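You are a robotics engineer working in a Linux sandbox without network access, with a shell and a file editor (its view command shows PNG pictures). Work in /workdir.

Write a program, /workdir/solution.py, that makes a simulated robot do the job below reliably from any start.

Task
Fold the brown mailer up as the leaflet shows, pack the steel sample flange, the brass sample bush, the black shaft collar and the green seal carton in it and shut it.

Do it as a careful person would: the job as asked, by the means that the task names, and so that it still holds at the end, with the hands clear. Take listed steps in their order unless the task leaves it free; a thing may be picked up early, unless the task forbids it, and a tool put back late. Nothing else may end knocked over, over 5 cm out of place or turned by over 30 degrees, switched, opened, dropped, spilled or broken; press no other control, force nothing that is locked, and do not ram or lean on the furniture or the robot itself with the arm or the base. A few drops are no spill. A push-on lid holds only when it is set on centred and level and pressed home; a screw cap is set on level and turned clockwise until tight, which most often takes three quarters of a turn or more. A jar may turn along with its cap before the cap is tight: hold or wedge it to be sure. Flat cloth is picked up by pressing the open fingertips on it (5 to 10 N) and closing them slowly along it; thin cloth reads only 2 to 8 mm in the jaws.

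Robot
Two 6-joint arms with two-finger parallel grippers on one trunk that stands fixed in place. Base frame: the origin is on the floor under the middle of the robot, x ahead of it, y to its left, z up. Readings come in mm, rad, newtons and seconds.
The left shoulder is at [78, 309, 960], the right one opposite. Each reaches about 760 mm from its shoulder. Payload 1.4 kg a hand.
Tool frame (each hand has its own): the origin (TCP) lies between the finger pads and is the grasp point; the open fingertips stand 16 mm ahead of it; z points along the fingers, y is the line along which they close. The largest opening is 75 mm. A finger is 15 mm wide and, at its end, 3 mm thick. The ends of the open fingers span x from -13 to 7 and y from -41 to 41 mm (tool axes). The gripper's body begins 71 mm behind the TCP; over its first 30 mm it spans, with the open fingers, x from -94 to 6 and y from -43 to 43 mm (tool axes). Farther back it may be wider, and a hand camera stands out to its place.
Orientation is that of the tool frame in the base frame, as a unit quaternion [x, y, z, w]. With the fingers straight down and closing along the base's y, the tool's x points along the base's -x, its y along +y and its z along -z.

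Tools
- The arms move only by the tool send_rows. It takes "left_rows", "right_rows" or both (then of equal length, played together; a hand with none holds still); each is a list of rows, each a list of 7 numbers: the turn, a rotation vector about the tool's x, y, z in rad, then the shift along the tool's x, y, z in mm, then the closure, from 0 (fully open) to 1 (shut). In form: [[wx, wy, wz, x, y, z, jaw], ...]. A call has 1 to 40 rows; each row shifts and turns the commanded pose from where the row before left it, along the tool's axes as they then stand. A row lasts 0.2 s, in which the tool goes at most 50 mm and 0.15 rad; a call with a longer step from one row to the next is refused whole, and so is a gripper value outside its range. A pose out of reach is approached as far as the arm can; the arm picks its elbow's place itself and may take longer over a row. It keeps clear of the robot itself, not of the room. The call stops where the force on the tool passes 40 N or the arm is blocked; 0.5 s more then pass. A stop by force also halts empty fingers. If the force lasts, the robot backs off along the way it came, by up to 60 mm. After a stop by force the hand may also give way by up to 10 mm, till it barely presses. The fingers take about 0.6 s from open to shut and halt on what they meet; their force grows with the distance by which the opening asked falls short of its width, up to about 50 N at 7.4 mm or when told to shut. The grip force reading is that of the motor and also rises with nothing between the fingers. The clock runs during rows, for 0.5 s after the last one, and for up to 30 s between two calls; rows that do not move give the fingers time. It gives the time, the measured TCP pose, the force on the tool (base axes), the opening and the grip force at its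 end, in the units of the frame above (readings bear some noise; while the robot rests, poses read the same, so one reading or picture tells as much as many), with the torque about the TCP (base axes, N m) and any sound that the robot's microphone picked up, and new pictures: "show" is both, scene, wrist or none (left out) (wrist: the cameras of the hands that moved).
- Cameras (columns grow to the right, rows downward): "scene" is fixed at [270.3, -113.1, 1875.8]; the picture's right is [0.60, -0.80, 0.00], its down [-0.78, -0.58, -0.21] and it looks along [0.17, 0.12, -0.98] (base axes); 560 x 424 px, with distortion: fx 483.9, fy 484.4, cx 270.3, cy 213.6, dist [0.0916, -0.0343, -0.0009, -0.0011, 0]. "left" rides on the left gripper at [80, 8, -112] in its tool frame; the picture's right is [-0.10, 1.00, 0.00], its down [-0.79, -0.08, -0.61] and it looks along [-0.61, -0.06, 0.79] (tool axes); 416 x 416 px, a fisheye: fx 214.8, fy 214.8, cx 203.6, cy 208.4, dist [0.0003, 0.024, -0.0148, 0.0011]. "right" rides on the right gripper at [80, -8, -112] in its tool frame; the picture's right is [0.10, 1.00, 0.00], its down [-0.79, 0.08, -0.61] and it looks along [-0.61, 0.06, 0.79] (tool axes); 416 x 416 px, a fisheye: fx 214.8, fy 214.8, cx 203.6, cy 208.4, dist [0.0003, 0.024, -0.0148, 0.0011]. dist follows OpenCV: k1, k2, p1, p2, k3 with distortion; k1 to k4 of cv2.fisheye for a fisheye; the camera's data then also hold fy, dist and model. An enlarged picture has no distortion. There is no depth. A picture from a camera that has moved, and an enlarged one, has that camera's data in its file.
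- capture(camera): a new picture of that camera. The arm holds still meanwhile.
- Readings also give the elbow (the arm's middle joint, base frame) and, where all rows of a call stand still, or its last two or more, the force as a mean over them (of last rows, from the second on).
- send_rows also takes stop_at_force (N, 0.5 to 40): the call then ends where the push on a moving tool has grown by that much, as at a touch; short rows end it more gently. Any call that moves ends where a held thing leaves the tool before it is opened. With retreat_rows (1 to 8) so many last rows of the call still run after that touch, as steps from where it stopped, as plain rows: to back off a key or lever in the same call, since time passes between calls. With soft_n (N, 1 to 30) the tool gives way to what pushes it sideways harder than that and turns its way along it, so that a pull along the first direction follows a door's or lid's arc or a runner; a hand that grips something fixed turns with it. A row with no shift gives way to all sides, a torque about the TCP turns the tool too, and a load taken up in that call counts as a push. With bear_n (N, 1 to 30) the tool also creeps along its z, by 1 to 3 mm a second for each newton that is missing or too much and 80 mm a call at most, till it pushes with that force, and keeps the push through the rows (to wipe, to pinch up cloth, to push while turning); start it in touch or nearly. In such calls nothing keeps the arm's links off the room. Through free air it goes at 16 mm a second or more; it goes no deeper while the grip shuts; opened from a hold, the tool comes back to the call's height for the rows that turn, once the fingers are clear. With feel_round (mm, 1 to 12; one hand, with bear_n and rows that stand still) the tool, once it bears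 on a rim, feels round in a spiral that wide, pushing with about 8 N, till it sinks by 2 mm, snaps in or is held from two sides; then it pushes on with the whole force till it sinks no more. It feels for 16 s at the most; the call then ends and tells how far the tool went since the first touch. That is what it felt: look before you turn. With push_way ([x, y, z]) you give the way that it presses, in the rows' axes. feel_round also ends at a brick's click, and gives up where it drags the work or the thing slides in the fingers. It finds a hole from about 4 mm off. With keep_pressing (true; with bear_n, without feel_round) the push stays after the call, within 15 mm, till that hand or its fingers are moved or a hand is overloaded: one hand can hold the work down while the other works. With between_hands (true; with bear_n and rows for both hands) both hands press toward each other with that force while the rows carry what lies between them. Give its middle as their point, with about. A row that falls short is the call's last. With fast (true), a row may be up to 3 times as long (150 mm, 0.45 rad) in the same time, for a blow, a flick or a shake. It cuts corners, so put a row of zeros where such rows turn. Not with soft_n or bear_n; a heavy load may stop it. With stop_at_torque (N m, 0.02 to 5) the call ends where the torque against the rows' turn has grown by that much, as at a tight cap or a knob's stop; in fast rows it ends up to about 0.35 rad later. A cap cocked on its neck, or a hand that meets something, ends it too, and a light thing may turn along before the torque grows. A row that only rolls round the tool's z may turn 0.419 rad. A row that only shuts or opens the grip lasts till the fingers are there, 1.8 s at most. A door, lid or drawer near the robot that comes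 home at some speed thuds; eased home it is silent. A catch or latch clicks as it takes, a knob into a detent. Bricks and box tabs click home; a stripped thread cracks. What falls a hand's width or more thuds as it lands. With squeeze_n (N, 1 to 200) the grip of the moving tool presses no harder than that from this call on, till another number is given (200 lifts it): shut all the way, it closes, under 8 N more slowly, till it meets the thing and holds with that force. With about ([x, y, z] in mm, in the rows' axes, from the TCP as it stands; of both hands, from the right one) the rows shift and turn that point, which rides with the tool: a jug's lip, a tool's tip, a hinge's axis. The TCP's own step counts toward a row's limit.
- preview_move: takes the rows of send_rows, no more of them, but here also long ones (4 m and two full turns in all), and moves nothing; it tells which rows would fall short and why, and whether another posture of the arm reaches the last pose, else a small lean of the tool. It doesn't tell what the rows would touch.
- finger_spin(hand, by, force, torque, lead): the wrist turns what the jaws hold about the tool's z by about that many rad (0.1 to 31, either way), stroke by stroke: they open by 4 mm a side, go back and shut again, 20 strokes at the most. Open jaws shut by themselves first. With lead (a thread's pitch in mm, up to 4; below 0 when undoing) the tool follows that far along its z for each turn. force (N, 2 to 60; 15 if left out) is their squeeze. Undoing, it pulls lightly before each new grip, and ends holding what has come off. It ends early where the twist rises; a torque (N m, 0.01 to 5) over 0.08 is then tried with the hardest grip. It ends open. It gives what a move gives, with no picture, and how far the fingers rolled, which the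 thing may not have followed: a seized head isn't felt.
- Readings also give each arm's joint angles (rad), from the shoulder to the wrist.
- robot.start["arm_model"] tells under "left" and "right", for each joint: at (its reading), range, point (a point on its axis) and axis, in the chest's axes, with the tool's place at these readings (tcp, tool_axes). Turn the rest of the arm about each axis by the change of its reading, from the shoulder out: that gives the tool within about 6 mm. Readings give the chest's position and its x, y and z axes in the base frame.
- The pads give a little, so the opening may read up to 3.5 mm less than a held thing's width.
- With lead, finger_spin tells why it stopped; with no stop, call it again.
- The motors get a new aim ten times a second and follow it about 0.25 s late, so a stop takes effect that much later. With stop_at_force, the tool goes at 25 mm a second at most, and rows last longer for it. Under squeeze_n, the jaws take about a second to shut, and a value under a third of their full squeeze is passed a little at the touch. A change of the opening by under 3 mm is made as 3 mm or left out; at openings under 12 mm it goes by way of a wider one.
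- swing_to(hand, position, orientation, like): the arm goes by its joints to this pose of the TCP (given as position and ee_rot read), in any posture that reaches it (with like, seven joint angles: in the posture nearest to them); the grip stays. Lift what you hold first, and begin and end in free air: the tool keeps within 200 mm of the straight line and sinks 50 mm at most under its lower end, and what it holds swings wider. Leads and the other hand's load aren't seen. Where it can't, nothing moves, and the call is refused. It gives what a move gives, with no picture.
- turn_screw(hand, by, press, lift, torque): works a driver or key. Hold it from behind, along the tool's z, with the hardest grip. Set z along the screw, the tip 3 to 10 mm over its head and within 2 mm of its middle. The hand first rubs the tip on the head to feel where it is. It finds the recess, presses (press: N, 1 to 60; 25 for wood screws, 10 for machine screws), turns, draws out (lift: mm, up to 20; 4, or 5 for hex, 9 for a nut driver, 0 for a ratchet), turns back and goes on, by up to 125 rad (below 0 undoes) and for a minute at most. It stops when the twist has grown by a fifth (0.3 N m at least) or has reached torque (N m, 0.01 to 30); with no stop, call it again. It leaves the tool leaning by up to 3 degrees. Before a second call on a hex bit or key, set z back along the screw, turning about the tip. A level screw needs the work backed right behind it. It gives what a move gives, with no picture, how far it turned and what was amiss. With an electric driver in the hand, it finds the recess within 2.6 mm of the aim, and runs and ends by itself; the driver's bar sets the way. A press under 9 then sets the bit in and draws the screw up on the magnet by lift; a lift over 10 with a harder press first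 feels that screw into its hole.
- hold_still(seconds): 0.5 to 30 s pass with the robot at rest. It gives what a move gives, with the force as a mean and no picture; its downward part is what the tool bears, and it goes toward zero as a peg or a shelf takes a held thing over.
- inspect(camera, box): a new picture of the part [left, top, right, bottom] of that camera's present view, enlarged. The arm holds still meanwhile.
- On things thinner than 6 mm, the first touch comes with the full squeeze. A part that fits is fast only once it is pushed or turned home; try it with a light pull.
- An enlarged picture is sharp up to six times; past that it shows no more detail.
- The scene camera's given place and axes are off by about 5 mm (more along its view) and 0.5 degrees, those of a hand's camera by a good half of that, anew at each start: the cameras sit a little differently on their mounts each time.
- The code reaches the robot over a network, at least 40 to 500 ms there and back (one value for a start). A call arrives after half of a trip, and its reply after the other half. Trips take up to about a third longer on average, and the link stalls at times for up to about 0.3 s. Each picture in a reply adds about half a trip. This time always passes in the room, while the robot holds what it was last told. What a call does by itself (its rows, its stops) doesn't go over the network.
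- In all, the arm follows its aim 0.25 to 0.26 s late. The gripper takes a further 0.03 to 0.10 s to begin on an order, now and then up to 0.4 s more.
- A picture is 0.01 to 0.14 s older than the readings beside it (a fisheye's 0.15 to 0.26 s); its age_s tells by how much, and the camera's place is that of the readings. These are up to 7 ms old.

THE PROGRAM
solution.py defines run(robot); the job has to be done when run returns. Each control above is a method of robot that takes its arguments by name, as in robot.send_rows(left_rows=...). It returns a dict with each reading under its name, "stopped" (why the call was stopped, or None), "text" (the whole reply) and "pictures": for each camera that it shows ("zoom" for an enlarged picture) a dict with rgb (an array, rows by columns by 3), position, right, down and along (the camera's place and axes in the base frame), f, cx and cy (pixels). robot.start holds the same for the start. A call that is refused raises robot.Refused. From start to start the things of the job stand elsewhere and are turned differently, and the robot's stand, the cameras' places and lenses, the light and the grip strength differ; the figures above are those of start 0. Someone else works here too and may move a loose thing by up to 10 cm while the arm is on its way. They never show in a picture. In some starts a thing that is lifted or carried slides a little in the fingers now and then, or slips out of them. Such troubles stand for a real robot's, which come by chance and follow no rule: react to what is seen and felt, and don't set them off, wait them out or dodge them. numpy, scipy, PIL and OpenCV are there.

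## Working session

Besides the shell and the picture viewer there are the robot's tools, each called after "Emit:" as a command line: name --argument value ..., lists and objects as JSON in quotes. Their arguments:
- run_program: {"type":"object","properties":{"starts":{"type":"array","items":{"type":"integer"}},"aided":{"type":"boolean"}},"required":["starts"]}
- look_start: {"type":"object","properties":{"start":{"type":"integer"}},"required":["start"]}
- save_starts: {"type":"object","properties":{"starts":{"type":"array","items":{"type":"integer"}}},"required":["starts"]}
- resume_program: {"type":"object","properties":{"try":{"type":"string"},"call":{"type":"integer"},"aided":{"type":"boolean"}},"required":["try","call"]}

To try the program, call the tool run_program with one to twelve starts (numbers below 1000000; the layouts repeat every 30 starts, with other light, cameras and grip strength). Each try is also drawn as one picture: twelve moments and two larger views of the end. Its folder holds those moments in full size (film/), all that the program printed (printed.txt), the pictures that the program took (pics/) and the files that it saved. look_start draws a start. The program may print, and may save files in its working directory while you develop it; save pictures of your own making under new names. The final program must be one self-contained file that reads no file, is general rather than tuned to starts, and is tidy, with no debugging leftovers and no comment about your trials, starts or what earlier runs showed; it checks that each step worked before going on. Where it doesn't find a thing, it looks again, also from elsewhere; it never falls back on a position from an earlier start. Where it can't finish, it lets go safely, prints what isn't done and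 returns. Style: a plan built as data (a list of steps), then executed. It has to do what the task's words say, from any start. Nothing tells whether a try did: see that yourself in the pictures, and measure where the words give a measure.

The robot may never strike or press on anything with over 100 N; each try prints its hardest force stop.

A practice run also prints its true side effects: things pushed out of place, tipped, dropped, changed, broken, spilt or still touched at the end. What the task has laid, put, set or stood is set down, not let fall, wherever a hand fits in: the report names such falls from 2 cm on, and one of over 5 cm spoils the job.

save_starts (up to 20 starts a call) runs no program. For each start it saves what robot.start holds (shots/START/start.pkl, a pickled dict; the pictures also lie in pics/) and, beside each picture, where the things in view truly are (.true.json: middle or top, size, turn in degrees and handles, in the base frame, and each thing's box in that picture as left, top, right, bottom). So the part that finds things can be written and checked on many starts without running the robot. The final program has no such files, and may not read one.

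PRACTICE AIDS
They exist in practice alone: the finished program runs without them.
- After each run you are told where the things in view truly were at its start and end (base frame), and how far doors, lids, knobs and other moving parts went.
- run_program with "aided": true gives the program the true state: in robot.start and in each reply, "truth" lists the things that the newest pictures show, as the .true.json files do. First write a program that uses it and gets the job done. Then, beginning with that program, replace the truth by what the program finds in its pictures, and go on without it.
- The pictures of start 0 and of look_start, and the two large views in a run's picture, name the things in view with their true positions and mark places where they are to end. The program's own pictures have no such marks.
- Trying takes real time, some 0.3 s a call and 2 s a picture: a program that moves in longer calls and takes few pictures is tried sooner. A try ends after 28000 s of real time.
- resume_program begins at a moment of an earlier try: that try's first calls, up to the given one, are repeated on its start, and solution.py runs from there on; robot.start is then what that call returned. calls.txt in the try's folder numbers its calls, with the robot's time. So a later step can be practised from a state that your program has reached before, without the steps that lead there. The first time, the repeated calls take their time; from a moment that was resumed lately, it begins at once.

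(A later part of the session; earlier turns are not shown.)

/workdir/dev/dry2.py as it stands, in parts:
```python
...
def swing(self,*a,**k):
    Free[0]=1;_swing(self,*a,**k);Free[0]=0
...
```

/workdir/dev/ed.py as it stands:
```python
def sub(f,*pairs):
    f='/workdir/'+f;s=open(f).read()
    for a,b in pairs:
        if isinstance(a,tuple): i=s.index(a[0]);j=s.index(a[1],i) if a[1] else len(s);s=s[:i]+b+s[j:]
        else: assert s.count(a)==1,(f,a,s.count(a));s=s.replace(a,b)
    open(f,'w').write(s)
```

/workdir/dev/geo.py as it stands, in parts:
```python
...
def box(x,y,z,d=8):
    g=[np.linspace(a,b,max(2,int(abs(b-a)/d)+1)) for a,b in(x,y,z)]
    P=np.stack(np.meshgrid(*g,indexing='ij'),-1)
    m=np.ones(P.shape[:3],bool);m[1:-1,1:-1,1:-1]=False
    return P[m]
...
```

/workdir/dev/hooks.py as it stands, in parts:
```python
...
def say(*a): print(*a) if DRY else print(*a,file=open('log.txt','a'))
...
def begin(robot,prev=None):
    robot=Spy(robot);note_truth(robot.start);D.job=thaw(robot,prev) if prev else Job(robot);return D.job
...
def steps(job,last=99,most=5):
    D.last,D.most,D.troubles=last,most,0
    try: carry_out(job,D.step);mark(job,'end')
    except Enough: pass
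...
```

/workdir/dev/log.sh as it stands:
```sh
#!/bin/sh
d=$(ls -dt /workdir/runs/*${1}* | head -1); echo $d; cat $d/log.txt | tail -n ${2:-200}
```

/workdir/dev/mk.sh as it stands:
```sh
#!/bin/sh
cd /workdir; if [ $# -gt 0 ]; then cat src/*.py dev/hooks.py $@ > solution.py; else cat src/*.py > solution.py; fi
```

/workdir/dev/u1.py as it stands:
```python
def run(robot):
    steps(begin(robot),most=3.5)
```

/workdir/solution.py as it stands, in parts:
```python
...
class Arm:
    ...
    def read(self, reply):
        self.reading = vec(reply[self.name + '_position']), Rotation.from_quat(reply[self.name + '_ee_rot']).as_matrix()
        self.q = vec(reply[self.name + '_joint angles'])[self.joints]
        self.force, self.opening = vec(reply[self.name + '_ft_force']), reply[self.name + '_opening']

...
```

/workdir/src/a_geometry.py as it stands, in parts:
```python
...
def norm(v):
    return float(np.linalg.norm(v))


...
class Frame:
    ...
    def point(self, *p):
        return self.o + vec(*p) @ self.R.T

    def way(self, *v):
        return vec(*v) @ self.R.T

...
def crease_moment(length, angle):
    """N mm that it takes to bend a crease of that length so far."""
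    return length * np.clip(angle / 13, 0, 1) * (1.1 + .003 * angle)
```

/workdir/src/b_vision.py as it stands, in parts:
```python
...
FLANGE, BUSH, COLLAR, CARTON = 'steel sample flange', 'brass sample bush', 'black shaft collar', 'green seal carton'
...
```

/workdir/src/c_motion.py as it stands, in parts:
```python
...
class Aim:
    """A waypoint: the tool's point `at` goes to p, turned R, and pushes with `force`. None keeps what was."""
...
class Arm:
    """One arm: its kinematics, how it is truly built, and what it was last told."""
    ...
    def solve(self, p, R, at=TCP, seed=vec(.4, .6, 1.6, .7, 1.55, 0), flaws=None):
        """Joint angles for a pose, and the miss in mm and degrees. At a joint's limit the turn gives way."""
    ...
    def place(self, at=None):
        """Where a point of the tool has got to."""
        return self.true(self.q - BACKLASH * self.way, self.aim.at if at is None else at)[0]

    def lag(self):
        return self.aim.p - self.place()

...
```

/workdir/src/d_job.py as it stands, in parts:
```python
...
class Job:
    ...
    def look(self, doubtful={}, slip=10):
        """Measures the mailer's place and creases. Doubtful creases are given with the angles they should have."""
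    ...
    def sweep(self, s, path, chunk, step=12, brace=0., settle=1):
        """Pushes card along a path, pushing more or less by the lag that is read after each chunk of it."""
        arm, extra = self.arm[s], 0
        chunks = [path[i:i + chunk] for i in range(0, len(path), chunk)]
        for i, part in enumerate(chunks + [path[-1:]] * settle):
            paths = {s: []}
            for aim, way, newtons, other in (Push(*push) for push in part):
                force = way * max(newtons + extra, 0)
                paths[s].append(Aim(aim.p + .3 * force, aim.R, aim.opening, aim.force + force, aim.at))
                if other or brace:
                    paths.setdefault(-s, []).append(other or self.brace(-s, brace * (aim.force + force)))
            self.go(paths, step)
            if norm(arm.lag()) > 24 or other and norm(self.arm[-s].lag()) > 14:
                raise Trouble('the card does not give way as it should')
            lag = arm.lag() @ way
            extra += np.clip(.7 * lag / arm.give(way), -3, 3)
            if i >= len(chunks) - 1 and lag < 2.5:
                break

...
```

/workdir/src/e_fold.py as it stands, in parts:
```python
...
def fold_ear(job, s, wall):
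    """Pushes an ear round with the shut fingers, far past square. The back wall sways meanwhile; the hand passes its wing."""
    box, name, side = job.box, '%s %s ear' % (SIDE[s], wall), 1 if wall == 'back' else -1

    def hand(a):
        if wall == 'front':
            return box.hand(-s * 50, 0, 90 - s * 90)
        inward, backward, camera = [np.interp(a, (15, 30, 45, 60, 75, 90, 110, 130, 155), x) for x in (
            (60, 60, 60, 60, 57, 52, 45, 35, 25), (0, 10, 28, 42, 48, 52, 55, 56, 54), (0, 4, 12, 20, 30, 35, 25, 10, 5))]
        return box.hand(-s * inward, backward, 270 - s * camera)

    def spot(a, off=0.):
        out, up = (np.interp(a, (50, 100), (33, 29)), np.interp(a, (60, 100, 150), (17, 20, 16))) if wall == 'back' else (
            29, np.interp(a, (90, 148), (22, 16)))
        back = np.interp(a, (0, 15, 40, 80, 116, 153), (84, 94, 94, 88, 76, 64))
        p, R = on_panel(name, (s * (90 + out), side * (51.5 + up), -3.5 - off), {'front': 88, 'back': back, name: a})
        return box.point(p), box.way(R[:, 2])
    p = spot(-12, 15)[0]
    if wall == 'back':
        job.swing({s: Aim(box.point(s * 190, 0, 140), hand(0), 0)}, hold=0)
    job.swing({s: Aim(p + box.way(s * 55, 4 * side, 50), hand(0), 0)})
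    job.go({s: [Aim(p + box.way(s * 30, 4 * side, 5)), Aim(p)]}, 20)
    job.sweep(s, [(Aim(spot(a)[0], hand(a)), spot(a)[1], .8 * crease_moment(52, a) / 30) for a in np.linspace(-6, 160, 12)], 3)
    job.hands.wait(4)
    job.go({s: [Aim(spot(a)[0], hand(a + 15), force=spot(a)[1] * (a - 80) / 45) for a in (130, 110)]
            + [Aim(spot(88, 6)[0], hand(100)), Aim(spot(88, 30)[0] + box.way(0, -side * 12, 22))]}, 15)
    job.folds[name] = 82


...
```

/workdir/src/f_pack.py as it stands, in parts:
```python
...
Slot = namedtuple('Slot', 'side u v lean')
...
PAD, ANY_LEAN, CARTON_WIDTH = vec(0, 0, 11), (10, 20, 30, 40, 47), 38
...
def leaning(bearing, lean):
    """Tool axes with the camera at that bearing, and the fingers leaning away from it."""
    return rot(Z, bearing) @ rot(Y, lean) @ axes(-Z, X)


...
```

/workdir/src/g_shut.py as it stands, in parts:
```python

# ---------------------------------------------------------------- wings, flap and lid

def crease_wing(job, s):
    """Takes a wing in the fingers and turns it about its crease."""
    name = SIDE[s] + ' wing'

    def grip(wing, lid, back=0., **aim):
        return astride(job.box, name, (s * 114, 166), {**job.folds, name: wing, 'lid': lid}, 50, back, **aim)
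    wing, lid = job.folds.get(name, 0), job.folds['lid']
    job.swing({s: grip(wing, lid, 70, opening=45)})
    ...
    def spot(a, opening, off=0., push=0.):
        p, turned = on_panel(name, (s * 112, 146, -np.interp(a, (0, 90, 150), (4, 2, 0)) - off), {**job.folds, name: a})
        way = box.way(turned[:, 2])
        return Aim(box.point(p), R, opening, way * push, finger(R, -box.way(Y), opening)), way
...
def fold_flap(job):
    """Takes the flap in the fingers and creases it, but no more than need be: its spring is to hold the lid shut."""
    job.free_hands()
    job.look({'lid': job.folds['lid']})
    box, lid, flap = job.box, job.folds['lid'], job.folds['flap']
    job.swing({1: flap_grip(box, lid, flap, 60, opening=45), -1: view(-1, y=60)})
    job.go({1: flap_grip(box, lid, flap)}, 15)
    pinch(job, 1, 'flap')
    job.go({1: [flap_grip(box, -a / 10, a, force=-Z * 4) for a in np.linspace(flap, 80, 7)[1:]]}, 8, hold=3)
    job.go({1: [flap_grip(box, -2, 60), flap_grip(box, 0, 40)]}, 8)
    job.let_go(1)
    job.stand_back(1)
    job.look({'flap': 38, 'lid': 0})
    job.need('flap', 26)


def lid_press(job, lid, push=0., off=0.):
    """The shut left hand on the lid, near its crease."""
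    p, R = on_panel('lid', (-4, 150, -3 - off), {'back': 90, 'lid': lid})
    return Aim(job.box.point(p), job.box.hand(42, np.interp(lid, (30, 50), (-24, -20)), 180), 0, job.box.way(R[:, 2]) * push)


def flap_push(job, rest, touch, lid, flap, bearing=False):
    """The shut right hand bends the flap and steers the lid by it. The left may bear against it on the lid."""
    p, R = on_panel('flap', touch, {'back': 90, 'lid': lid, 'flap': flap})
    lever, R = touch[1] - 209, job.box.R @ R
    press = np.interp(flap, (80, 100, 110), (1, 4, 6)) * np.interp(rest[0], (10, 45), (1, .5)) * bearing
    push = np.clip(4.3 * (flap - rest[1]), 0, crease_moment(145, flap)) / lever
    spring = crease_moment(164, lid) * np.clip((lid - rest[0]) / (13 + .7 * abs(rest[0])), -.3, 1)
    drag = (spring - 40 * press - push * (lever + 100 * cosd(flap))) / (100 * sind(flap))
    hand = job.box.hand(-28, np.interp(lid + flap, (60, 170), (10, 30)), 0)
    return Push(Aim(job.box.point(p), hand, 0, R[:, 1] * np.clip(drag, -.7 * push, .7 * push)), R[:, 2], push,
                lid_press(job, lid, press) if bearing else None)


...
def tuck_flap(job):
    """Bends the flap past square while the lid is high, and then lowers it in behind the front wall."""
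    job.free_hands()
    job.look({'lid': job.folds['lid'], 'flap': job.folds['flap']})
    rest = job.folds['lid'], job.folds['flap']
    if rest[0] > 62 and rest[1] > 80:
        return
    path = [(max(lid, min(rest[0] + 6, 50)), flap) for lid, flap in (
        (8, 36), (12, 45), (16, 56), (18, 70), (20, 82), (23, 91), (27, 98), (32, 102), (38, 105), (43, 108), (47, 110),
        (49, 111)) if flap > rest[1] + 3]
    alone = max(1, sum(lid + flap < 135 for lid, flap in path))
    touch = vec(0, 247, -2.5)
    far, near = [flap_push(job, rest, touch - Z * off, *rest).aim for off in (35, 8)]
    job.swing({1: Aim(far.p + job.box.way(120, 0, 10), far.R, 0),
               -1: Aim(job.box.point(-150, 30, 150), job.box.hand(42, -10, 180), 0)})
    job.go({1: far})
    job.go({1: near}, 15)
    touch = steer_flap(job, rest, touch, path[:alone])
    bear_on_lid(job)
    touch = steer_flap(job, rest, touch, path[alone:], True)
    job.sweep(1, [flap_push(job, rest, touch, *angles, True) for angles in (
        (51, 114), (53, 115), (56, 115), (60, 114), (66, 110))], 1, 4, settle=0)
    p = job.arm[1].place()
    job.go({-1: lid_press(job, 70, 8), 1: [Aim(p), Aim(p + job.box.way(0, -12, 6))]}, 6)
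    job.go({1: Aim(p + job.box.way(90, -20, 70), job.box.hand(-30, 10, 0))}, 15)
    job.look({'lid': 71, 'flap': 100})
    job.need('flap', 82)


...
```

```bash
cd /workdir && sh dev/log.sh 067 150 | cut -c1-200
```

```text
/workdir/runs/067_start7
resumed at 1078.8 1079.5 step 23
== c543 t1080 23 tuck the flap in
c544 lfe=89 li=100 lt=80 lo=90 fw=89 lbe=90 rfe=89 ro=90 rt=82 bw=89 ri=97 rbe=89 rw=94 lw=94 fl=39 @395,2,-93,0
   look c547 err -1,0,-0.2 lid 1(1) fl 38(39)
c548 L -151,31,150 e-1,1,-0 F1,-2,-1
c551 lid=16 fl=47
c552 R 3,-18,148 e3,2,0 F-1,0,5 fl=78
c553 R 2,-22,131 e2,4,2 F0,-2,6 lid=22 fl=100
c554 R 2,-23,123 e2,7,4 F-0,-3,5 lid=25 fl=109
   look c556 err -1,-2,-0.3 lid 25(25) fl 109(109)
touch [  0.  252.   -3.7]
c557 L -3,58,110 e1,-0,3 F-0,0,1
c558 L -3,40,96 e1,0,-3 F1,5,0
c559 R 1,-31,101 e1,9,5 F1,-4,2 L -6,23,87 e-2,-4,-5 F1,8,3 lid=38 fl=117
c560 R -1,-35,92 e-1,7,7 F0,-3,1 L -6,20,85 e-2,-3,-4 F1,8,3 lid=43
   look c562 err -0,-0,-0.2 lid 42(43) fl 116(116)
touch [  0.  252.   -8.8]
c563 R -2,-35,91 e-2,10,9 F-0,-3,3 L -7,18,84 e-3,-5,-4 F-2,-1,4 fl=121
c564 R -2,-38,87 e-2,8,6 F-0,-2,3 L -7,17,83 e-3,-6,-5 F1,5,3 lid=45
c565 R 78,-81,145 e-0,2,3 F-2,1,-1 L -6,16,84 e-2,-8,-5 F-0,3,4 fl=70
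c566 L -7,11,74 e-3,-5,-6 F1,5,4 lid=61
TROUBLE Trouble('forced')
== c566 t1118 23 stand clear
c567 R 80,-81,146 e2,-0,1 F0,-0,-1 op22
c569 L -5,20,79 e2,10,4 F1,2,1 op22 lid=51 @389,2,-93,0
c570 L -56,31,139 e-1,1,0 F-0,-1,-1 op22 lid=34
c571 L -56,31,139 e-1,1,0 F-0,1,-2 op22
   look c574 err -0,-1,0.6 lid 33(34) fl 72(70)
== c574 t1129 23 tuck the flap in
   look c578 err -0,-0,0.7 lid 33(34) fl 72(70)
c579 L -149,29,149 e1,-1,-1 F0,-1,0
c581 R -0,-44,145 e-0,-2,1 F-0,1,1
c582 R 1,-42,114 e1,1,-0 F1,-0,3 lid=38 fl=92
   look c584 err -1,-2,0.5 lid 38(38) fl 92(92)
touch [  0.  248.4  -1.4]
c585 L -5,46,107 e-1,-2,-1 F-1,-4,-0
c586 L -4,33,94 e0,1,-1 F0,3,0
c587 R 2,-32,109 e2,5,2 F1,-2,3 L -5,23,89 e-1,-7,-5 F-0,1,1 fl=107
c588 R 2,-33,102 e2,4,3 F1,-2,4 L -5,21,87 e-1,-6,-5 F1,5,1 lid=43 fl=113
c589 R 2,-38,90 e2,1,1 F0,-3,2 L -5,17,83 e-1,-7,-6 F1,4,2 lid=51
   look c591 err 0,-0,-0.3 lid 51(51) fl 115(114)
touch [  0.  245.9  -5.3]
c592 R 1,-37,90 e1,3,2 F-3,-3,-1 L -6,15,83 e-2,-7,-6 F-0,3,3 fl=117
c593 R -0,-37,89 e-0,4,4 F0,-2,2 L -6,16,83 e-2,-6,-4 F-0,7,2 fl=120
c594 R -0,-37,84 e-0,5,4 F1,-3,2 L -6,14,81 e-2,-6,-5 F1,3,1
c595 R -1,-41,77 e-1,3,4 F0,-2,2 L -6,13,79 e-2,-5,-4 F0,3,2 lid=57
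c596 R -0,-46,67 e-0,2,3 F-1,-2,2 L -6,12,78 e-2,-4,-3 F2,2,2 lid=61 fl=114
c597 L -7,8,72 e-3,-7,-6 F-0,2,4 R -2,-59,73 e-1,-1,0 F-1,2,0 lid=67 fl=104
c598 R 91,-67,137 e1,-1,1 F-1,0,-2
   look c600 err -1,-0,-0.4 lid 66(67) fl 107(104)
== c600 t1166 24 shut the lid
c601 L -9,6,54 e-5,-4,-10 F-0,1,17 lid=91 fl=88
c602 L -6,11,101 e-2,-2,-4 F0,-0,-1
c603 R 91,-66,139 e0,0,2 F-1,1,-1 L -6,11,128 e-2,-1,-2 F-1,-1,-2
   look c606 err -1,0,-0.2 lid 86(91) fl 87(88)
== c606 t1179 end
```

```bash
cd /workdir && python3 - <<'E'
import sys;sys.path.insert(0,'dev')
from ed import sub
sub('src/g_shut.py',("""    press = np.interp(flap, (80, 100, 110), (1, 4, 6)) * np.interp(rest[0], (10, 45), (1, .5)) * bearing
""","""    press = np.interp(flap, (80, 100), (1, 5)) * np.interp(rest[0], (10, 45), (1, .5)) + np.interp(lid, (45, 58, 70), (0, 1, 4))
"""),("(spring - 40 * press -","(spring - 40 * press * bearing -"),
("(51, 114), (53, 115), (56, 115), (60, 114), (66, 110))","(51, 114), (53, 115), (56, 115), (60, 114), (65, 112), (70, 108))"),
("lid_press(job, 70, 8), 1:","lid_press(job, 72, 8), 1:"),("job.look({'lid': 71, 'flap': 100})","job.look({'lid': 74, 'flap': 100})"))
sub('src/d_job.py',("if norm(arm.lag()) > 24 or other and norm(self.arm[-s].lag()) > 14:","if norm(arm.lag()) > 24:"))
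E
cat > dev/u2.py <<'E'
ERR=(0,-6,-5)
def run(robot):
    job=begin(robot,'063_start7');push,press,steer=flap_push,lid_press,steer_flap
    for a in job.arm.values():
        e=job.box.way(*ERR);a.flaws[6:9]-=e;a.aim.p=a.aim.p-e
    pose=Arm.camera_pose
    def pose2(self,q,mount,flaws):
        p,R=pose(self,q,mount,flaws);return p+job.box.way(*ERR),R
    Arm.camera_pose=pose2
    def steer2(job,rest,touch,path,bearing=False):
        s=steer(job,rest,touch,path,bearing);say('touch',s)
        return s
    globals().update(steer_flap=steer2)
    steps(job,most=2.5)
E
sh dev/mk.sh dev/u2.py; python3 -c "import solution"
```

```text
(no output)
```

Emit:
resume_program --try "063_start7" --call 543 --aided true

```text
start 7: the program ran to its end; ended at 1136 s after 35 calls; force stops 0; side effects: none; picture: runs/068_start7/film.png
truly, at the start (base frame, mm): brown mailer middle [433.0, -92.0, 721.0], turned -81.0 degrees; steel sample flange middle [423.0, 196.0, 729.0], turned -154.0 degrees; brown mailer inside top [437.0, -92.0, 723.0], turned -81.0 degrees; brass sample bush middle [573.0, 195.0, 730.0], turned -97.0 degrees; black shaft collar middle [561.0, -293.0, 729.0], turned 113.0 degrees; green seal carton middle [363.0, -327.0, 729.0], turned 10.0 degrees; brown mailer left front ear middle [338.0, 7.0, 721.0], turned to -0.0 degrees (shut 90.0, open 0.0); brown mailer left inner wall middle [405.0, 92.0, 721.0], turned to -0.0 degrees (shut 90.0, open 0.0); brown mailer left wall top middle [410.0, 61.0, 721.0], turned to -0.0 degrees (shut 90.0, open 0.0); brown mailer left outer wall middle [414.0, 29.0, 721.0], turned to -0.0 degrees (shut 90.0, open 0.0); brown mailer front wall middle [354.0, -105.0, 721.0], turned to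 0.0 degrees (shut 90.0, open 0.0); brown mailer left back ear middle [494.0, 31.0, 721.0], turned to 0.0 degrees (shut 90.0, open 0.0); brown mailer right front ear middle [372.0, -216.0, 721.0], turned to -0.0 degrees (shut 90.0, open 0.0); brown mailer right outer wall middle [451.0, -214.0, 721.0], turned to -0.0 degrees (shut 90.0, open 0.0); brown mailer right wall top middle [456.0, -246.0, 721.0], turned to -0.0 degrees (shut 90.0, open 0.0); brown mailer back wall middle [513.0, -80.0, 721.0], turned to -0.0 degrees (shut 90.0, open 0.0)
truly, at the end (base frame, mm): brown mailer right wall top middle [389.0, -87.0, 780.0], turned to 82.3 degrees (shut 90.0, open 0.0); brown mailer left wall top middle [399.0, 93.0, 780.0], turned to 79.7 degrees (shut 90.0, open 0.0); brown mailer right lid wing middle [391.0, -78.0, 756.0], turned to 94.2 degrees (shut 90.0, open 0.0); brown mailer left lid wing middle [400.0, 83.0, 756.0], turned to 93.6 degrees (shut 90.0, open 0.0); brown mailer right inner wall middle [389.0, -83.0, 752.0], turned to 96.9 degrees (shut 90.0, open 0.0); brown mailer right outer wall middle [389.0, -91.0, 751.0], turned to 89.6 degrees (shut 90.0, open 0.0); brown mailer left inner wall middle [399.0, 89.0, 753.0], turned to 99.5 degrees (shut 90.0, open 0.0); brown mailer left outer wall middle [400.0, 96.0, 751.0], turned to 89.6 degrees (shut 90.0, open 0.0); brown mailer lid middle [394.0, 3.0, 777.0], turned to 91.4 degrees (shut 90.0, open 0.0); brown mailer front wall middle [342.0, 6.0, 750.0], turned to 89.1 degrees (shut 90.0, open 0.0); brown mailer back wall middle [445.0, 0.0, 751.0], turned to 91.3 degrees (shut 90.0, open 0.0)
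truly, parts that move: brown mailer left front ear turns from 90 (shut) to 0 (open) degrees: -0 at the start, -0 to -0 on the way, -0 at the end; brown mailer left inner wall turns from 90 (shut) to 0 (open) degrees: -0 at the start, -0 to 99.6 on the way, 99.5 at the end; brown mailer left wall top turns from 90 (shut) to 0 (open) degrees: -0 at the start, -0 to 79.7 on the way, 79.7 at the end; brown mailer left outer wall turns from 90 (shut) to 0 (open) degrees: -0 at the start, -0 to 89.6 on the way, 89.6 at the end; brown mailer front wall turns from 90 (shut) to 0 (open) degrees: 0 at the start, 0 to 89.4 on the way, 89.1 at the end; brown mailer left back ear turns from 90 (shut) to 0 (open) degrees: 0 at the start, 0 to 0 on the way, 0 at the end; brown mailer right front ear turns from 90 (shut) to 0 (open) degrees: -0 at the start, -0 to 89.4 on the way, 89.4 at the end; brown mailer right outer wall turns from 90 (shut) to 0 (open) degrees: -0 at the start, -0 to 89.6 on the way, 89.6 at the end
The mailer is folded, packed and shut.
```

```bash
cd /workdir && sh dev/log.sh 068 150 | cut -c1-200
```

```text
/workdir/runs/068_start7
resumed at 1078.8 1079.5 step 23
== c543 t1080 23 tuck the flap in
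c544 lfe=89 li=100 lt=80 lo=90 fw=89 lbe=90 rfe=89 ro=90 rt=82 bw=89 ri=97 rbe=89 rw=94 lw=94 fl=39 @395,2,-93,0
   look c547 err -1,-1,-0.3 lid 0(1) fl 38(39)
c548 L -151,31,149 e-1,1,-1 F1,-2,-1
c551 lid=21 fl=53
c552 R 0,-18,149 e0,2,1 F-1,-1,6 lid=24 fl=78
c553 R 0,-25,128 e0,1,-1 F-0,-2,6 lid=33 fl=95
c554 R 0,-28,119 e0,2,0 F-2,-2,4 lid=38 fl=98
   look c556 err -1,-1,-0.3 lid 37(38) fl 98(98)
touch [  0.  237.4  -1.4]
c557 L -4,47,109 e-0,-1,1 F-2,-6,1
c558 L -3,37,96 e1,5,1 F1,6,-0
c559 R 1,-24,108 e1,6,0 F-1,-4,2 L -3,33,94 e1,6,1 F-0,3,4 lid=42 fl=113
c560 R 1,-29,100 e1,5,2 F-1,-3,2 L -3,30,91 e1,6,1 F1,6,4 lid=48
   look c562 err 0,-1,-0.2 lid 47(48) fl 113(112)
touch [  0.  240.8  -2.8]
c563 R -1,-29,96 e-1,7,3 F-2,-3,3 L -4,28,90 e-0,5,1 F0,7,4 lid=51
c564 R -1,-31,91 e-1,7,2 F-0,-2,2 L -4,27,89 e0,5,1 F-0,6,4 lid=53
c565 R -1,-33,87 e-1,5,3 F-2,-3,2 L -4,26,86 e-0,5,0 F1,6,4 lid=57
c566 R -0,-37,80 e-0,4,2 F-1,-3,2 L -4,24,85 e0,6,1 F0,5,4 lid=61 fl=107
c567 R -0,-40,71 e-0,4,1 F-1,-2,1 L -4,22,79 e-0,5,-2 F0,3,4 lid=69 fl=104
c568 R -3,-42,67 e-3,5,5 F0,0,0 L -5,21,75 e-1,6,-3 F1,4,7 lid=76 fl=101
c569 L -5,20,72 e-1,6,-4 F0,2,4 R -4,-54,73 e-1,-0,0 F-1,1,-1 lid=80
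c570 R 88,-61,137 e0,1,1 F-2,1,-1 fl=98
   look c572 err -2,-2,-0.1 lid 79(80) fl 100(98)
== c572 t1122 24 shut the lid
c573 L -7,20,63 e-3,9,-0 F-1,0,19 lid=91 fl=88
c574 L -5,15,106 e-1,2,0 F-1,-0,-0
c575 R 89,-60,138 e-0,2,1 F1,-0,-1 L -6,13,128 e-2,-0,-2 F-0,-0,-1
   look c578 err -1,-0,-0.1 lid 86(91) fl 86(88)
== c578 t1135 end
```

```bash
cd /workdir && python3 - <<'E'
import sys;sys.path.insert(0,'dev')
from ed import sub
sub('src/g_shut.py',("(51, 114), (53, 115), (56, 115), (60, 114), (65, 112), (70, 108))","(51, 115), (53, 117), (56, 118), (60, 117), (65, 114), (70, 109))"))
E
sed -n 215,330p src/b_vision.py; cat src/f_pack.py
```

```text
def ring(radius, z):
    return [(radius * cosd(a), radius * sind(a), z) for a in range(0, 360, 15)]


FLANGE, BUSH, COLLAR, CARTON = 'steel sample flange', 'brass sample bush', 'black shaft collar', 'green seal carton'
Sample = namedtuple('Sample', 'radius grip_width grip_height shape')
SAMPLES = {FLANGE: Sample(24, 30, 13, vec(ring(24, 5) + ring(14, 19))),
           BUSH: Sample(17, 34, 13.5, vec(ring(17, 0) + ring(17, 20))),
           COLLAR: Sample(20, 40, 12.5, vec(ring(20, 0) + ring(20, 18))),
           CARTON: Sample(32, 56, 13, vec([(u, v, z) for u in (-28, 28) for v in (-19, 19) for z in (0, 19)]))}


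def ground_point(cam, pixel, z):
    """The point at height z that a pixel shows."""
    p = vec(*cam['position'][:2], z) + cam['along'] * (1, 1, 0) * 100
    for _ in range(12):
        here = project(cam, p)
        step = np.linalg.lstsq((project(cam, p + np.eye(3)[:2]) - here).T, pixel - here, rcond=None)[0]
        p[:2] += step * min(1, 150 / (norm(step) + 1e-9))
    return p


def name_by_colour(colours, table):
    hue = np.log(colours[:, [0, 2]] / colours[:, [1]])
    if np.mean((hue[:, 0] < -.25) & (hue[:, 1] < -.18)) > .1:
        return CARTON
    if np.mean((hue[:, 0] > -.05) & (hue[:, 1] < -.55)) > .25:
        return BUSH
    return COLLAR if np.percentile(colours[:, 1], 75) < .7 * table[1] else FLANGE


def rim_of(points):
    """Evenly spread places round the convex hull of some pixels, as weights of those pixels, and the outward normals."""
    corners = np.eye(len(points))[cv2.convexHull(points.astype(np.float32), returnPoints=False)[:, 0]]
    sides = np.roll(corners, -1, 0) - corners
    length = np.linalg.norm(sides @ points, axis=1) + 1e-9
    along = (np.arange(48) + .5) / 48 * length.sum()
    i = np.searchsorted(np.cumsum(length), along)
    way = sides[i] / length[i, None]
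    return corners[i] + way * (along - np.cumsum(length)[i] + length[i])[:, None], (way @ points)[:, ::-1] * (1, -1)


def colour_steps(cam, pixel, normal, reach):
    """How far along each normal a thing's colour gives way to its ground's, and whether it clearly does."""
    t = np.arange(-reach - 1, reach + 1.1, .25)
    where = (pixel[:, None] + normal[:, None] * t[:, None]).transpose(2, 0, 1)[::-1]
    colour = np.stack([map_coordinates(cam['smooth'][..., k], where, order=1) for k in range(3)], -1)
    odd = np.minimum(np.linalg.norm(colour - colour[:, -1:], axis=2), 110)
    step = odd[:, :-8] - odd[:, 8:]
    return t[4:-4][step.argmax(1)], step.max(1) > 14


def fit_sample(cam, name, place, blob):
    """Slides a sample's shape onto a blob, then onto the edges. Gives its place and the share of its rim that fits."""
    x = vec(*place.o[:2], place.yaw)

    def pixels(x):
        return project(cam, Frame(x[:2], x[2]).point(SAMPLES[name].shape))
    for reach in (24, 15, 9, 6, 3, 2, 2):
        here = pixels(x)
        if reach < 6:
            rim, normal = rim_of(here)
            ahead, seen = colour_steps(cam, rim @ here, normal, reach)
        else:
            normal = vec(ring(1, 0))[:, :2]
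            rim = np.eye(len(here))[(here @ normal.T).argmax(0)]
            ahead, seen = (blob @ normal.T).max(0) - (here @ normal.T).max(0), True
        slope = np.stack([(rim @ (pixels(x + .3 * e) - here) * normal).sum(1) / .3 for e in np.eye(3)], 1)
        slope, d = np.c_[slope, np.ones(len(slope))], np.zeros(4)
        for _ in range(5):
            weight = seen / (1 + ((ahead - slope @ d) / (reach / 3)) ** 2)
            d = np.linalg.solve(slope.T @ (slope * weight[:, None]) + np.diag([.02, .02, .002, 5]), slope.T @ (weight * ahead))
        x += np.clip(d[:3], -25, 25) * (1, 1, name == CARTON)
    return Frame(x[:2], wrap(2 * x[2]) / 2), float(np.mean(seen & (np.abs(ahead - slope @ d) < 1.2)))


def find_samples(cam):
    """The samples that a hand's picture shows, by name: place, and share of the rim that fits."""
    rgb, card, found = cam['smooth'], cam['sign'] > 0, {}
    ahead = rgb[:190][cam['sign'][:190] < 0]
    if len(ahead) < 500:
        return found
    table = np.median(ahead, 0)
    blue = (np.ptp(np.log(rgb / table), axis=2) < .2) & (rgb[..., 2] > .5 * table[2])
    weight = cv2.blur(blue.astype(np.float32), (61, 61))[..., None] + 1e-3
    shade = np.log(rgb * weight / (cv2.blur(rgb * blue[..., None], (61, 61)) + 1e-3 * table))
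    other = (np.ptp(shade, axis=2) > .22) | (shade[..., 2] < -.6) | (shade[..., 0] > .3)
    if card.sum() > 5000:
        hue = np.log(rgb[..., [0, 2]] / rgb[..., [1]])
        other &= np.linalg.norm(hue - np.median(hue[card], 0), axis=2) > .17
    disc = cv2.getStructuringElement(cv2.MORPH_ELLIPSE, (5, 5))
    solid = cv2.morphologyEx(other.astype(np.uint8), cv2.MORPH_OPEN, disc)
    for contour in cv2.findContours(solid, cv2.RETR_LIST, cv2.CHAIN_APPROX_NONE)[0]:
        if not 40 < -cv2.contourArea(contour, True) < 9000:
            continue
        inside = cv2.fillConvexPoly(np.zeros_like(solid), cv2.convexHull(contour), 1)
        around = cv2.dilate(inside, np.ones((9, 9))) > cv2.dilate(inside, np.ones((3, 3)))
        centre = ground_point(cam, (contour[:, 0].min(0) + contour[:, 0].max(0)) / 2, TABLE + 10)
        in_range = 240 < centre[0] < 850 and abs(centre[1]) < 620 and norm(centre - cam['position']) < 480
        if not in_range or np.mean((~other | card)[around]) < .6:
            continue
        name = name_by_colour(rgb[inside > 0], table)
        for yaw in range(0, 180, 45) if name == CARTON else (0,):
            place, fits = fit_sample(cam, name, Frame(centre, yaw), contour[:, 0])
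            if fits > found.get(name, (None, .62))[1]:
                found[name] = place, fits
    return found

# ---------------------------------------------------------------- the samples

# The hand that takes a sample, its place in the mailer, and the lean with which the hand fits between wall and lid.
Slot = namedtuple('Slot', 'side u v lean')
SLOTS = {FLANGE: Slot(-1, -38, -16, 25), BUSH: Slot(-1, -23, 30, 49), COLLAR: Slot(1, 28, 29, 49), CARTON: Slot(1, 22, -19, 23)}
PAD, ANY_LEAN, CARTON_WIDTH = vec(0, 0, 11), (10, 20, 30, 40, 47), 38
Grip = namedtuple('Grip', 'bearing lean width')


def leaning(bearing, lean):
    """Tool axes with the camera at that bearing, and the fingers leaning away from it."""
    return rot(Z, bearing) @ rot(Y, lean) @ axes(-Z, X)


def lookouts(s):
    return [aside(s)] + [Aim(vec(x, -s * y, TABLE + 235), WORLD.hand(lean, 0, 180), 75) for x, y, lean in (
        (480, 230, 40), (340, 300, 12), (470, 480, 35), (470, 90, 40))] + [view(s)]


def is_inside(job, name):
    """Whether a sample was last seen, or last held, within the walls of the folded mailer."""
    return job.locked and name in job.samples and (np.abs(job.box.local(job.samples[name].o)[:2]) < (85, 50)).all()


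def find_sample(job, name):
    """Looks for a sample from one place after another, and notes its neighbour too."""
    s = SLOTS[name].side
    for aim in lookouts(s):
        job.swing({s: aim})
        found = find_samples(job.hands.picture(s))
        job.samples.update({n: place for n, (place, _) in found.items() if SLOTS[n].side == s and n not in job.packed})
        if name in found:
            return
    if not is_inside(job, name):
        raise Trouble('the %s is not found' % name)


def room_round(job, name, q, width):
    """How far the open hand stays, in that posture, from the other samples, the mailer, the robot and the leaflet."""
    arm, half = job.arm[SLOTS[name].side], min(41, width / 2 + 17)
    hand = vec([(x, side * y, z) for side in (1, -1) for x, y, z in (
        (6, half, 16), (-6, half, 16), (-23, half + 3, -5), (8, half + 3, -10), (-42, 44, -26), (-92, 44, -50),
        (-92, 44, -95), (12, 44, -55), (92, 20, -100), (-44, 40, -190))])
    p, R, _ = arm.true(q)
    wrist = p + R @ (-44, 0, -166)
    motor = wrist + 120 * unit(arm.nominal(q)[2][4] + arm.flaws[6:9] - wrist)
    points = np.vstack([p + hand @ R.T, motor])
    gaps = [points[:, 0].min() - 195, max(620, p[0] + 45) - (points[:, 0] - .2 * (points[:, 2] - TABLE)).max()]
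    for other, place in job.samples.items():
        if other != name and other not in job.packed:
            u, v, z = place.local(points).T
            gaps.append(np.maximum(np.hypot(u, v) - SAMPLES[other].radius, z - 22).min())
    if job.folds.get('back', 0) > 45:
        gaps.append((np.abs(job.box.local(points)) - (135, 60, 215)).max(1).min())
    return min(gaps)


def choose_grip(job, name, to_pack):
    """The grip with which the hand best reaches a sample, or None. For packing it must also suit the sample's slot."""
    s, place, sample = SLOTS[name].side, job.samples[name], SAMPLES[name]
    arm, p, options = job.arm[s], place.point(0, 0, sample.grip_height), []
    for lean in [SLOTS[name].lean] if to_pack else ANY_LEAN:
        for turn in range(90, 450, 15 if name != CARTON else 180 if to_pack else 90):
            width = CARTON_WIDTH if name == CARTON and turn % 180 == 0 else sample.grip_width
            R, swing = leaning(place.yaw + turn, lean), s * wrap(place.yaw + turn - 180)
            if -85 < swing < 140:
                q, miss, tilt = map(vec, zip(*[arm.solve(p + Z * up, R, PAD) for up in (0, 80)]))
                slack, room = arm.slack(q), room_round(job, name, q[0], width)
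                if (miss + tilt).max() < 1 and slack > .14 and room > 0:
                    merit = min(room, 20) + 30 * min(slack, .4) - abs(swing - 15) / 20 - abs(lean - 25) / 10 + width / 2
                    options.append((merit, Grip(180 + s * swing, lean, width)))
    return max(options)[1] if options else None


def lower(job, s, p, above, short=8, **options):
    """Takes the pads down to p by way of p + above, making good the lag that is read on the way."""
    arm = job.arm[s]
    for stages, step in (([above], 15), ([Z * 7, Z * 0], 9)):
        lag = .8 * np.clip(arm.lag(), -8, 8)
        job.go({s: [Aim(p + lag + stage, at=PAD) for stage in stages]}, step, hold=1, **options)
    if arm.place()[2] > p[2] + short:
        job.go({s: Aim(p + above + Z * 55, at=PAD)}, **options)
        raise Trouble('something is under the hand')
    if arm.place()[2] > p[2] + 6:
        job.go({s: Aim(arm.place(), at=PAD)}, **options)


def is_held(job, name):
    """Whether a sample is in the fingers. One that has left them is taken to lie below the hand."""
    s = SLOTS[name].side
    held = abs(job.arm[s].opening + 1 - job.grip.width) < 5
    if job.holds[s] == name and not held:
        job.samples[name] = Frame(job.arm[s].place(PAD), 0)
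    job.holds[s] = name if held else None
    return held


def check_grip(job, name):
    if not is_held(job, name):
        raise Trouble('the %s is not in the fingers' % name)


def grasp(job, name, p):
    """Comes down on a sample and grips it. The flange is first centred, then gripped with the tips on its foot."""
    s, raised = SLOTS[name].side, 6 * (name == FLANGE)
    lower(job, s, p + Z * raised, Z * (26 - raised))
    if raised:
        job.go({s: Aim(opening=0, at=PAD)}, hold=4, squeeze_n=12)
        check_grip(job, name)
        job.go({s: Aim(opening=job.grip.width + 5, at=PAD)}, hold=2, squeeze_n=200)
        job.go({s: Aim(job.arm[s].aim.p - Z * (raised + 2), force=-Z * 3, at=PAD)}, 4, hold=1)
    job.go({s: Aim(opening=0, force=job.arm[s].aim.force, at=PAD)}, hold=6, squeeze_n=14 if name == CARTON else 30)
    check_grip(job, name)
    job.go({s: Aim(job.arm[s].aim.p + Z * 35, at=PAD)}, 15, carrying=True)


def pick(job, name, to_pack):
    """Takes a sample from the table, after a last look from just above it."""
    s, height = SLOTS[name].side, SAMPLES[name].grip_height
    for _ in range(4):
        grip, place = choose_grip(job, name, to_pack), job.samples[name]
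        if grip is None:
            raise Trouble('the %s cannot be reached' % name)
        job.swing({s: Aim(place.point(0, 0, height + 75), leaning(grip.bearing, grip.lean), min(75, grip.width + 26), at=PAD)})
        found = find_samples(job.hands.picture(s))
        if name not in found:
            find_sample(job, name)
            continue
        seen = job.samples[name] = found[name][0]
        turn = wrap(2 * (seen.yaw - place.yaw)) / 2 * (name == CARTON)
        if norm(seen.o - place.o) < 15 and abs(turn) < 12:
            job.go({s: Aim(seen.point(0, 0, 60), leaning(grip.bearing + turn, grip.lean), at=PAD)})
            job.grip = grip
            return grasp(job, name, seen.point(0, 0, height))
    raise Trouble('the %s does not keep its place' % name)


def set_down(job, name, p, above=Z * 26, short=12):
    """Stands the held sample there and opens just enough to leave it."""
    s = SLOTS[name].side
    check_grip(job, name)
    lower(job, s, p + Z * (SAMPLES[name].grip_height - 1.5), above, short, carrying=True)
    check_grip(job, name)
    job.go({s: Aim(opening=job.grip.width + 8, at=PAD)}, hold=2, squeeze_n=200)
    job.holds[s] = None


def put_aside(job, name):
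    """Puts the held sample where it is out of the way and easy to reach."""
    s = SLOTS[name].side
    aim, crosswise = job.arm[s].aim, name == CARTON and job.grip.width == CARTON_WIDTH
    R = leaning(180 + s * (50 if crosswise else 25), job.grip.lean)
    others = [place.o for other, place in job.samples.items() if other != name and other not in job.packed]
    spot = max((vec(x, -s * 460, TABLE) for x in (475, 388, 560)),
               key=lambda p: min([85] + [norm(p - o) for o in others]) - 9 * job.arm[s].solve(p + Z * 48, R, PAD)[2])
    job.go({s: Aim(vec(*spot[:2], max(aim.p[2], TABLE + 48)), R, at=PAD)}, 25, carrying=True)
    set_down(job, name, spot)
    job.go({s: Aim(job.arm[s].aim.p + Z * 70, at=PAD)})
    job.samples[name] = Frame(spot, s * 50 if crosswise else 90 + s * 25)


def set_aside(job, name):
    pick(job, name, False)
    put_aside(job, name)


def clear_side(job, s):
    """Moves this side's samples out of reach of the blank and of the hands that will fold it."""
    names = [name for name in SAMPLES if SLOTS[name].side == s]
    outline = job.box.point(np.vstack([edges[0] for edges in EDGES.values()]))
    clear = max(350, (-s * outline[:, 1]).max() + 15)
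    job.swing({-s: aside(-s)}, hold=0)
    for name in names:
        find_sample(job, name)
    for name in sorted(names, key=lambda n: choose_grip(job, n, False) is None):
        if -s * job.samples[name].o[1] < clear + SAMPLES[name].radius:
            set_aside(job, name)


def pack(job, name):
    """Takes a sample over the side wall and stands it in its place, coming from in front of the lid."""
    s, u, v, lean = SLOTS[name]
    job.free_hands()
    job.look({'lid': job.folds['lid']})
    job.swing({-s: view(-s, y=s * 90)}, hold=0)
    find_sample(job, name)
    if is_inside(job, name):
        return job.packed.add(name)
    if choose_grip(job, name, True) is None:
        set_aside(job, name)
    pick(job, name, True)
    job.go({s: Aim(job.box.point(s * 200, -10, 52), leaning(job.box.yaw - 90, lean), at=PAD)}, 25, hold=1, carrying=True)
    job.look({'lid': job.folds['lid']})
    check_grip(job, name)
    box, slant = job.box, job.box.way(0, -max(v, 0) / 3, 25)
    job.go({s: [Aim(box.point(s * 165, -10, 92), leaning(box.yaw - 90, lean), at=PAD),
                Aim(box.point(u, min(v, 10), 92), at=PAD)]}, 25, carrying=True)
    set_down(job, name, box.point(u, v, 3), slant, 24)
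    job.packed.add(name)
    p = job.arm[s].aim.p
    job.go({s: [Aim(p + slant, at=PAD), Aim(p + 2 * slant + Z * 40, at=PAD)]}, 15)
    job.go({s: Aim(box.point(s * 110, -20, 150), at=PAD)})
    job.stand_back(s)
```

```bash
cd /workdir && awk 'length>125{print FILENAME":"FNR": "length}' src/*.py; python3 -m pyflakes src/a_geometry.py 2>/dev/null | head -3; sh dev/mk.sh; python3 - <<'E'
import re,ast
s=open('/workdir/solution.py').read()
t=ast.parse(s)
names=set()
for n in ast.walk(t):
    if isinstance(n,(ast.FunctionDef,ast.ClassDef)): names.add(n.name)
for n in t.body:
    if isinstance(n,ast.Assign):
        for x in ast.walk(n.targets[0]):
            if isinstance(x,ast.Name): names.add(x.id)
for n in sorted(names):
    if len(re.findall(r'\b'+n+r'\b',s))<2: print('unused',n)
for f in ast.walk(t):
    if isinstance(f,ast.FunctionDef):
        st=[x.id for x in ast.walk(f) if isinstance(x,ast.Name) and isinstance(x.ctx,ast.Store)]+[a.arg for a in f.args.args]
        ld={x.id for x in ast.walk(f) if isinstance(x,ast.Name) and isinstance(x.ctx,ast.Load)}
        u=[x for x in set(st) if x not in ld and x not in('_','self')]
        if u: print(f.name,u)
E
sed -n '/^def lid_press/,$p' src/g_shut.py
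```

```text
src/b_vision.py:286: 127
src/e_fold.py:189: 126
src/e_fold.py:210: 127
src/f_pack.py:6: 128
src/f_pack.py:125: 127
src/g_shut.py:78: 128
unused run
def lid_press(job, lid, push=0., off=0.):
    """The shut left hand on the lid, near its crease."""
    p, R = on_panel('lid', (-4, 150, -3 - off), {'back': 90, 'lid': lid})
    return Aim(job.box.point(p), job.box.hand(42, np.interp(lid, (30, 50), (-24, -20)), 180), 0, job.box.way(R[:, 2]) * push)


def flap_push(job, rest, touch, lid, flap, bearing=False):
    """The shut right hand bends the flap and steers the lid by it. The left may bear against it on the lid."""
    p, R = on_panel('flap', touch, {'back': 90, 'lid': lid, 'flap': flap})
    lever, R = touch[1] - 209, job.box.R @ R
    press = np.interp(flap, (80, 100), (1, 5)) * np.interp(rest[0], (10, 45), (1, .5)) + np.interp(lid, (45, 58, 70), (0, 1, 4))
    push = np.clip(4.3 * (flap - rest[1]), 0, crease_moment(145, flap)) / lever
    spring = crease_moment(164, lid) * np.clip((lid - rest[0]) / (13 + .7 * abs(rest[0])), -.3, 1)
    drag = (spring - 40 * press * bearing - push * (lever + 100 * cosd(flap))) / (100 * sind(flap))
    hand = job.box.hand(-28, np.interp(lid + flap, (60, 170), (10, 30)), 0)
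    return Push(Aim(job.box.point(p), hand, 0, R[:, 1] * np.clip(drag, -.7 * push, .7 * push)), R[:, 2], push,
                lid_press(job, lid, press) if bearing else None)


def steer_flap(job, rest, touch, path, bearing=False):
    """Takes lid and flap through these angles, sees where they get to, and so at which point the flap is truly touched."""
    pushes = [flap_push(job, rest, touch, *angles, bearing) for angles in path]
    job.sweep(1, pushes, 2, 5, settle=0)
    job.look(dict(zip(('lid', 'flap'), path[-1])))
    job.need('flap', path[-1][1] - 16)
    R, t = folded({**job.folds, 'back': 90})['flap']
    return np.clip((job.box.local(pushes[-1].aim.p) - t) @ R, (0, 230, -13), (0, 252, 8))


def bear_on_lid(job):
    lid = job.folds['lid']
    job.go({-1: lid_press(job, lid, off=22)}, 20)
    job.go({-1: lid_press(job, lid, off=2)}, 6)
    job.holds[-1] = 'lid'


def tuck_flap(job):
    """Bends the flap past square while the lid is high, and then lowers it in behind the front wall."""
    job.free_hands()
    job.look({'lid': job.folds['lid'], 'flap': job.folds['flap']})
    rest = job.folds['lid'], job.folds['flap']
    if rest[0] > 62 and rest[1] > 80:
        return
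    path = [(max(lid, min(rest[0] + 6, 50)), flap) for lid, flap in (
        (8, 36), (12, 45), (16, 56), (18, 70), (20, 82), (23, 91), (27, 98), (32, 102), (38, 105), (43, 108), (47, 110),
        (49, 111)) if flap > rest[1] + 3]
    alone = max(1, sum(lid + flap < 135 for lid, flap in path))
    touch = vec(0, 247, -2.5)
    far, near = [flap_push(job, rest, touch - Z * off, *rest).aim for off in (35, 8)]
    job.swing({1: Aim(far.p + job.box.way(120, 0, 10), far.R, 0),
               -1: Aim(job.box.point(-150, 30, 150), job.box.hand(42, -10, 180), 0)})
    job.go({1: far})
    job.go({1: near}, 15)
    touch = steer_flap(job, rest, touch, path[:alone])
    bear_on_lid(job)
    touch = steer_flap(job, rest, touch, path[alone:], True)
    job.sweep(1, [flap_push(job, rest, touch, *angles, True) for angles in (
        (51, 115), (53, 117), (56, 118), (60, 117), (65, 114), (70, 109))], 1, 4, settle=0)
    p = job.arm[1].place()
    job.go({-1: lid_press(job, 72, 8), 1: [Aim(p), Aim(p + job.box.way(0, -12, 6))]}, 6)
    job.go({1: Aim(p + job.box.way(90, -20, 70), job.box.hand(-30, 10, 0))}, 15)
    job.look({'lid': 74, 'flap': 100})
    job.need('flap', 82)


def shut_lid(job):
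    """Presses the lid home and sees that it stays."""
    if job.holds[-1] != 'lid':
        job.swing({-1: lid_press(job, job.folds['lid'], off=70)})
        bear_on_lid(job)
    job.go({-1: [lid_press(job, a, n) for a, n in ((77, 11), (84, 13), (91, 16))]}, 4, hold=10)
    job.go({-1: [Aim(job.arm[-1].place(), force=-Z * 2), lid_press(job, 88, off=40)]}, 8)
    job.holds[-1] = None
    job.stand_back(1, -1)
    job.look({'lid': 88, 'flap': 90})
    job.need('lid', 78)
```

```bash
cd /workdir && python3 - <<'E'
import sys;sys.path.insert(0,'dev')
from ed import sub
sub('src/g_shut.py',
("""wings, flap and lid

""","""wings, flap and lid

# Angles of lid and flap: first the flap is bent past square, then it goes in behind the front wall.
BENDING = ((8, 36), (12, 45), (16, 56), (18, 70), (20, 82), (23, 91), (27, 98), (32, 102), (38, 105), (43, 108),
           (47, 110), (49, 111))
ENTERING = (51, 115), (53, 117), (56, 118), (60, 117), (65, 114), (70, 109)


"""),
("""    return Aim(job.box.point(p), job.box.hand(42, np.interp(lid, (30, 50), (-24, -20)), 180), 0, job.box.way(R[:, 2]) * push)
""","""    hand = job.box.hand(42, np.interp(lid, (30, 50), (-24, -20)), 180)
    return Aim(job.box.point(p), hand, 0, job.box.way(R[:, 2]) * push)
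"""),
("""(1, .5)) + np.interp(lid, (45, 58, 70), (0, 1, 4))
""","""(1, .5))
    press += np.interp(lid, (45, 58, 70), (0, 1, 4))
"""),
("sees where they get to, and so at which point the flap is truly touched.","and sees where they get to. Gives the point of the flap that is touched."),
("through these angles, and sees","through these angles and sees"),
(("    if rest[0] > 62 and rest[1] > 80:","    alone = max"),"""    if rest[0] > 50 and rest[1] > 80:
        return
    path = [(max(lid, min(rest[0] + 6, 50)), flap) for lid, flap in BENDING if flap > min(rest[1], 90) + 3]
"""),
("""for angles in (
        (51, 115), (53, 117), (56, 118), (60, 117), (65, 114), (70, 109))], 1""","for angles in ENTERING], 1"),
("creases it, but no more than need be: its spring is to hold the lid shut.","creases it."))
sub('src/b_vision.py',("""            d = np.linalg.solve(slope.T @ (slope * weight[:, None]) + np.diag([.02, .02, .002, 5]), slope.T @ (weight * ahead))
""","""            info = slope.T @ (slope * weight[:, None]) + np.diag([.02, .02, .002, 5])
            d = np.linalg.solve(info, slope.T @ (weight * ahead))
"""))
sub('src/e_fold.py',("Pushes an ear round with the shut fingers, far past square. The back wall sways meanwhile; the hand passes its wing.","Pushes an ear round with the shut fingers, far past square. The back wall sways meanwhile."),
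("""    job.sweep(s, [(Aim(spot(a)[0], hand(a)), spot(a)[1], .8 * crease_moment(52, a) / 30) for a in np.linspace(-6, 160, 12)], 3)
""","""    job.sweep(s, [(Aim(spot(a)[0], hand(a)), spot(a)[1], .8 * crease_moment(52, a) / 30)
                  for a in np.linspace(-6, 160, 12)], 3)
"""))
sub('src/f_pack.py',("BUSH: Slot(-1, -23, 30, 49), COLLAR","BUSH: Slot(-1, -23, 30, 49),\n         COLLAR"),
("""        job.swing({s: Aim(place.point(0, 0, height + 75), leaning(grip.bearing, grip.lean), min(75, grip.width + 26), at=PAD)})
""","""        opening = min(75, grip.width + 26)
        job.swing({s: Aim(place.point(0, 0, height + 75), leaning(grip.bearing, grip.lean), opening, at=PAD)})
"""))
E
awk 'length>125{print FILENAME":"FNR": "length}' src/*.py; timeout 500 python3 dev/dry2.py dev/u1.py 14 | tail -12 | cut -c1-160; sh dev/mk.sh dev/u1.py; rm -rf bak/src_069; cp -r src bak/src_069
```

```text
  l roll_side:343/lock_tab:293 g31 h9 t29 x216..434 j0.94 l0 m22  
== c3 t0 16 pack the steel sample flange
== c3 t0 17 pack the brass sample bush
== c3 t0 18 pack the black shaft collar
== c3 t0 19 pack the green seal carton
== c3 t0 20 fold the left wing in
== c3 t0 21 fold the right wing in
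== c3 t0 22 fold the flap
== c3 t0 23 tuck the flap in
== c3 t0 24 shut the lid
The mailer is folded, packed and shut.
== c3 t0 end
```

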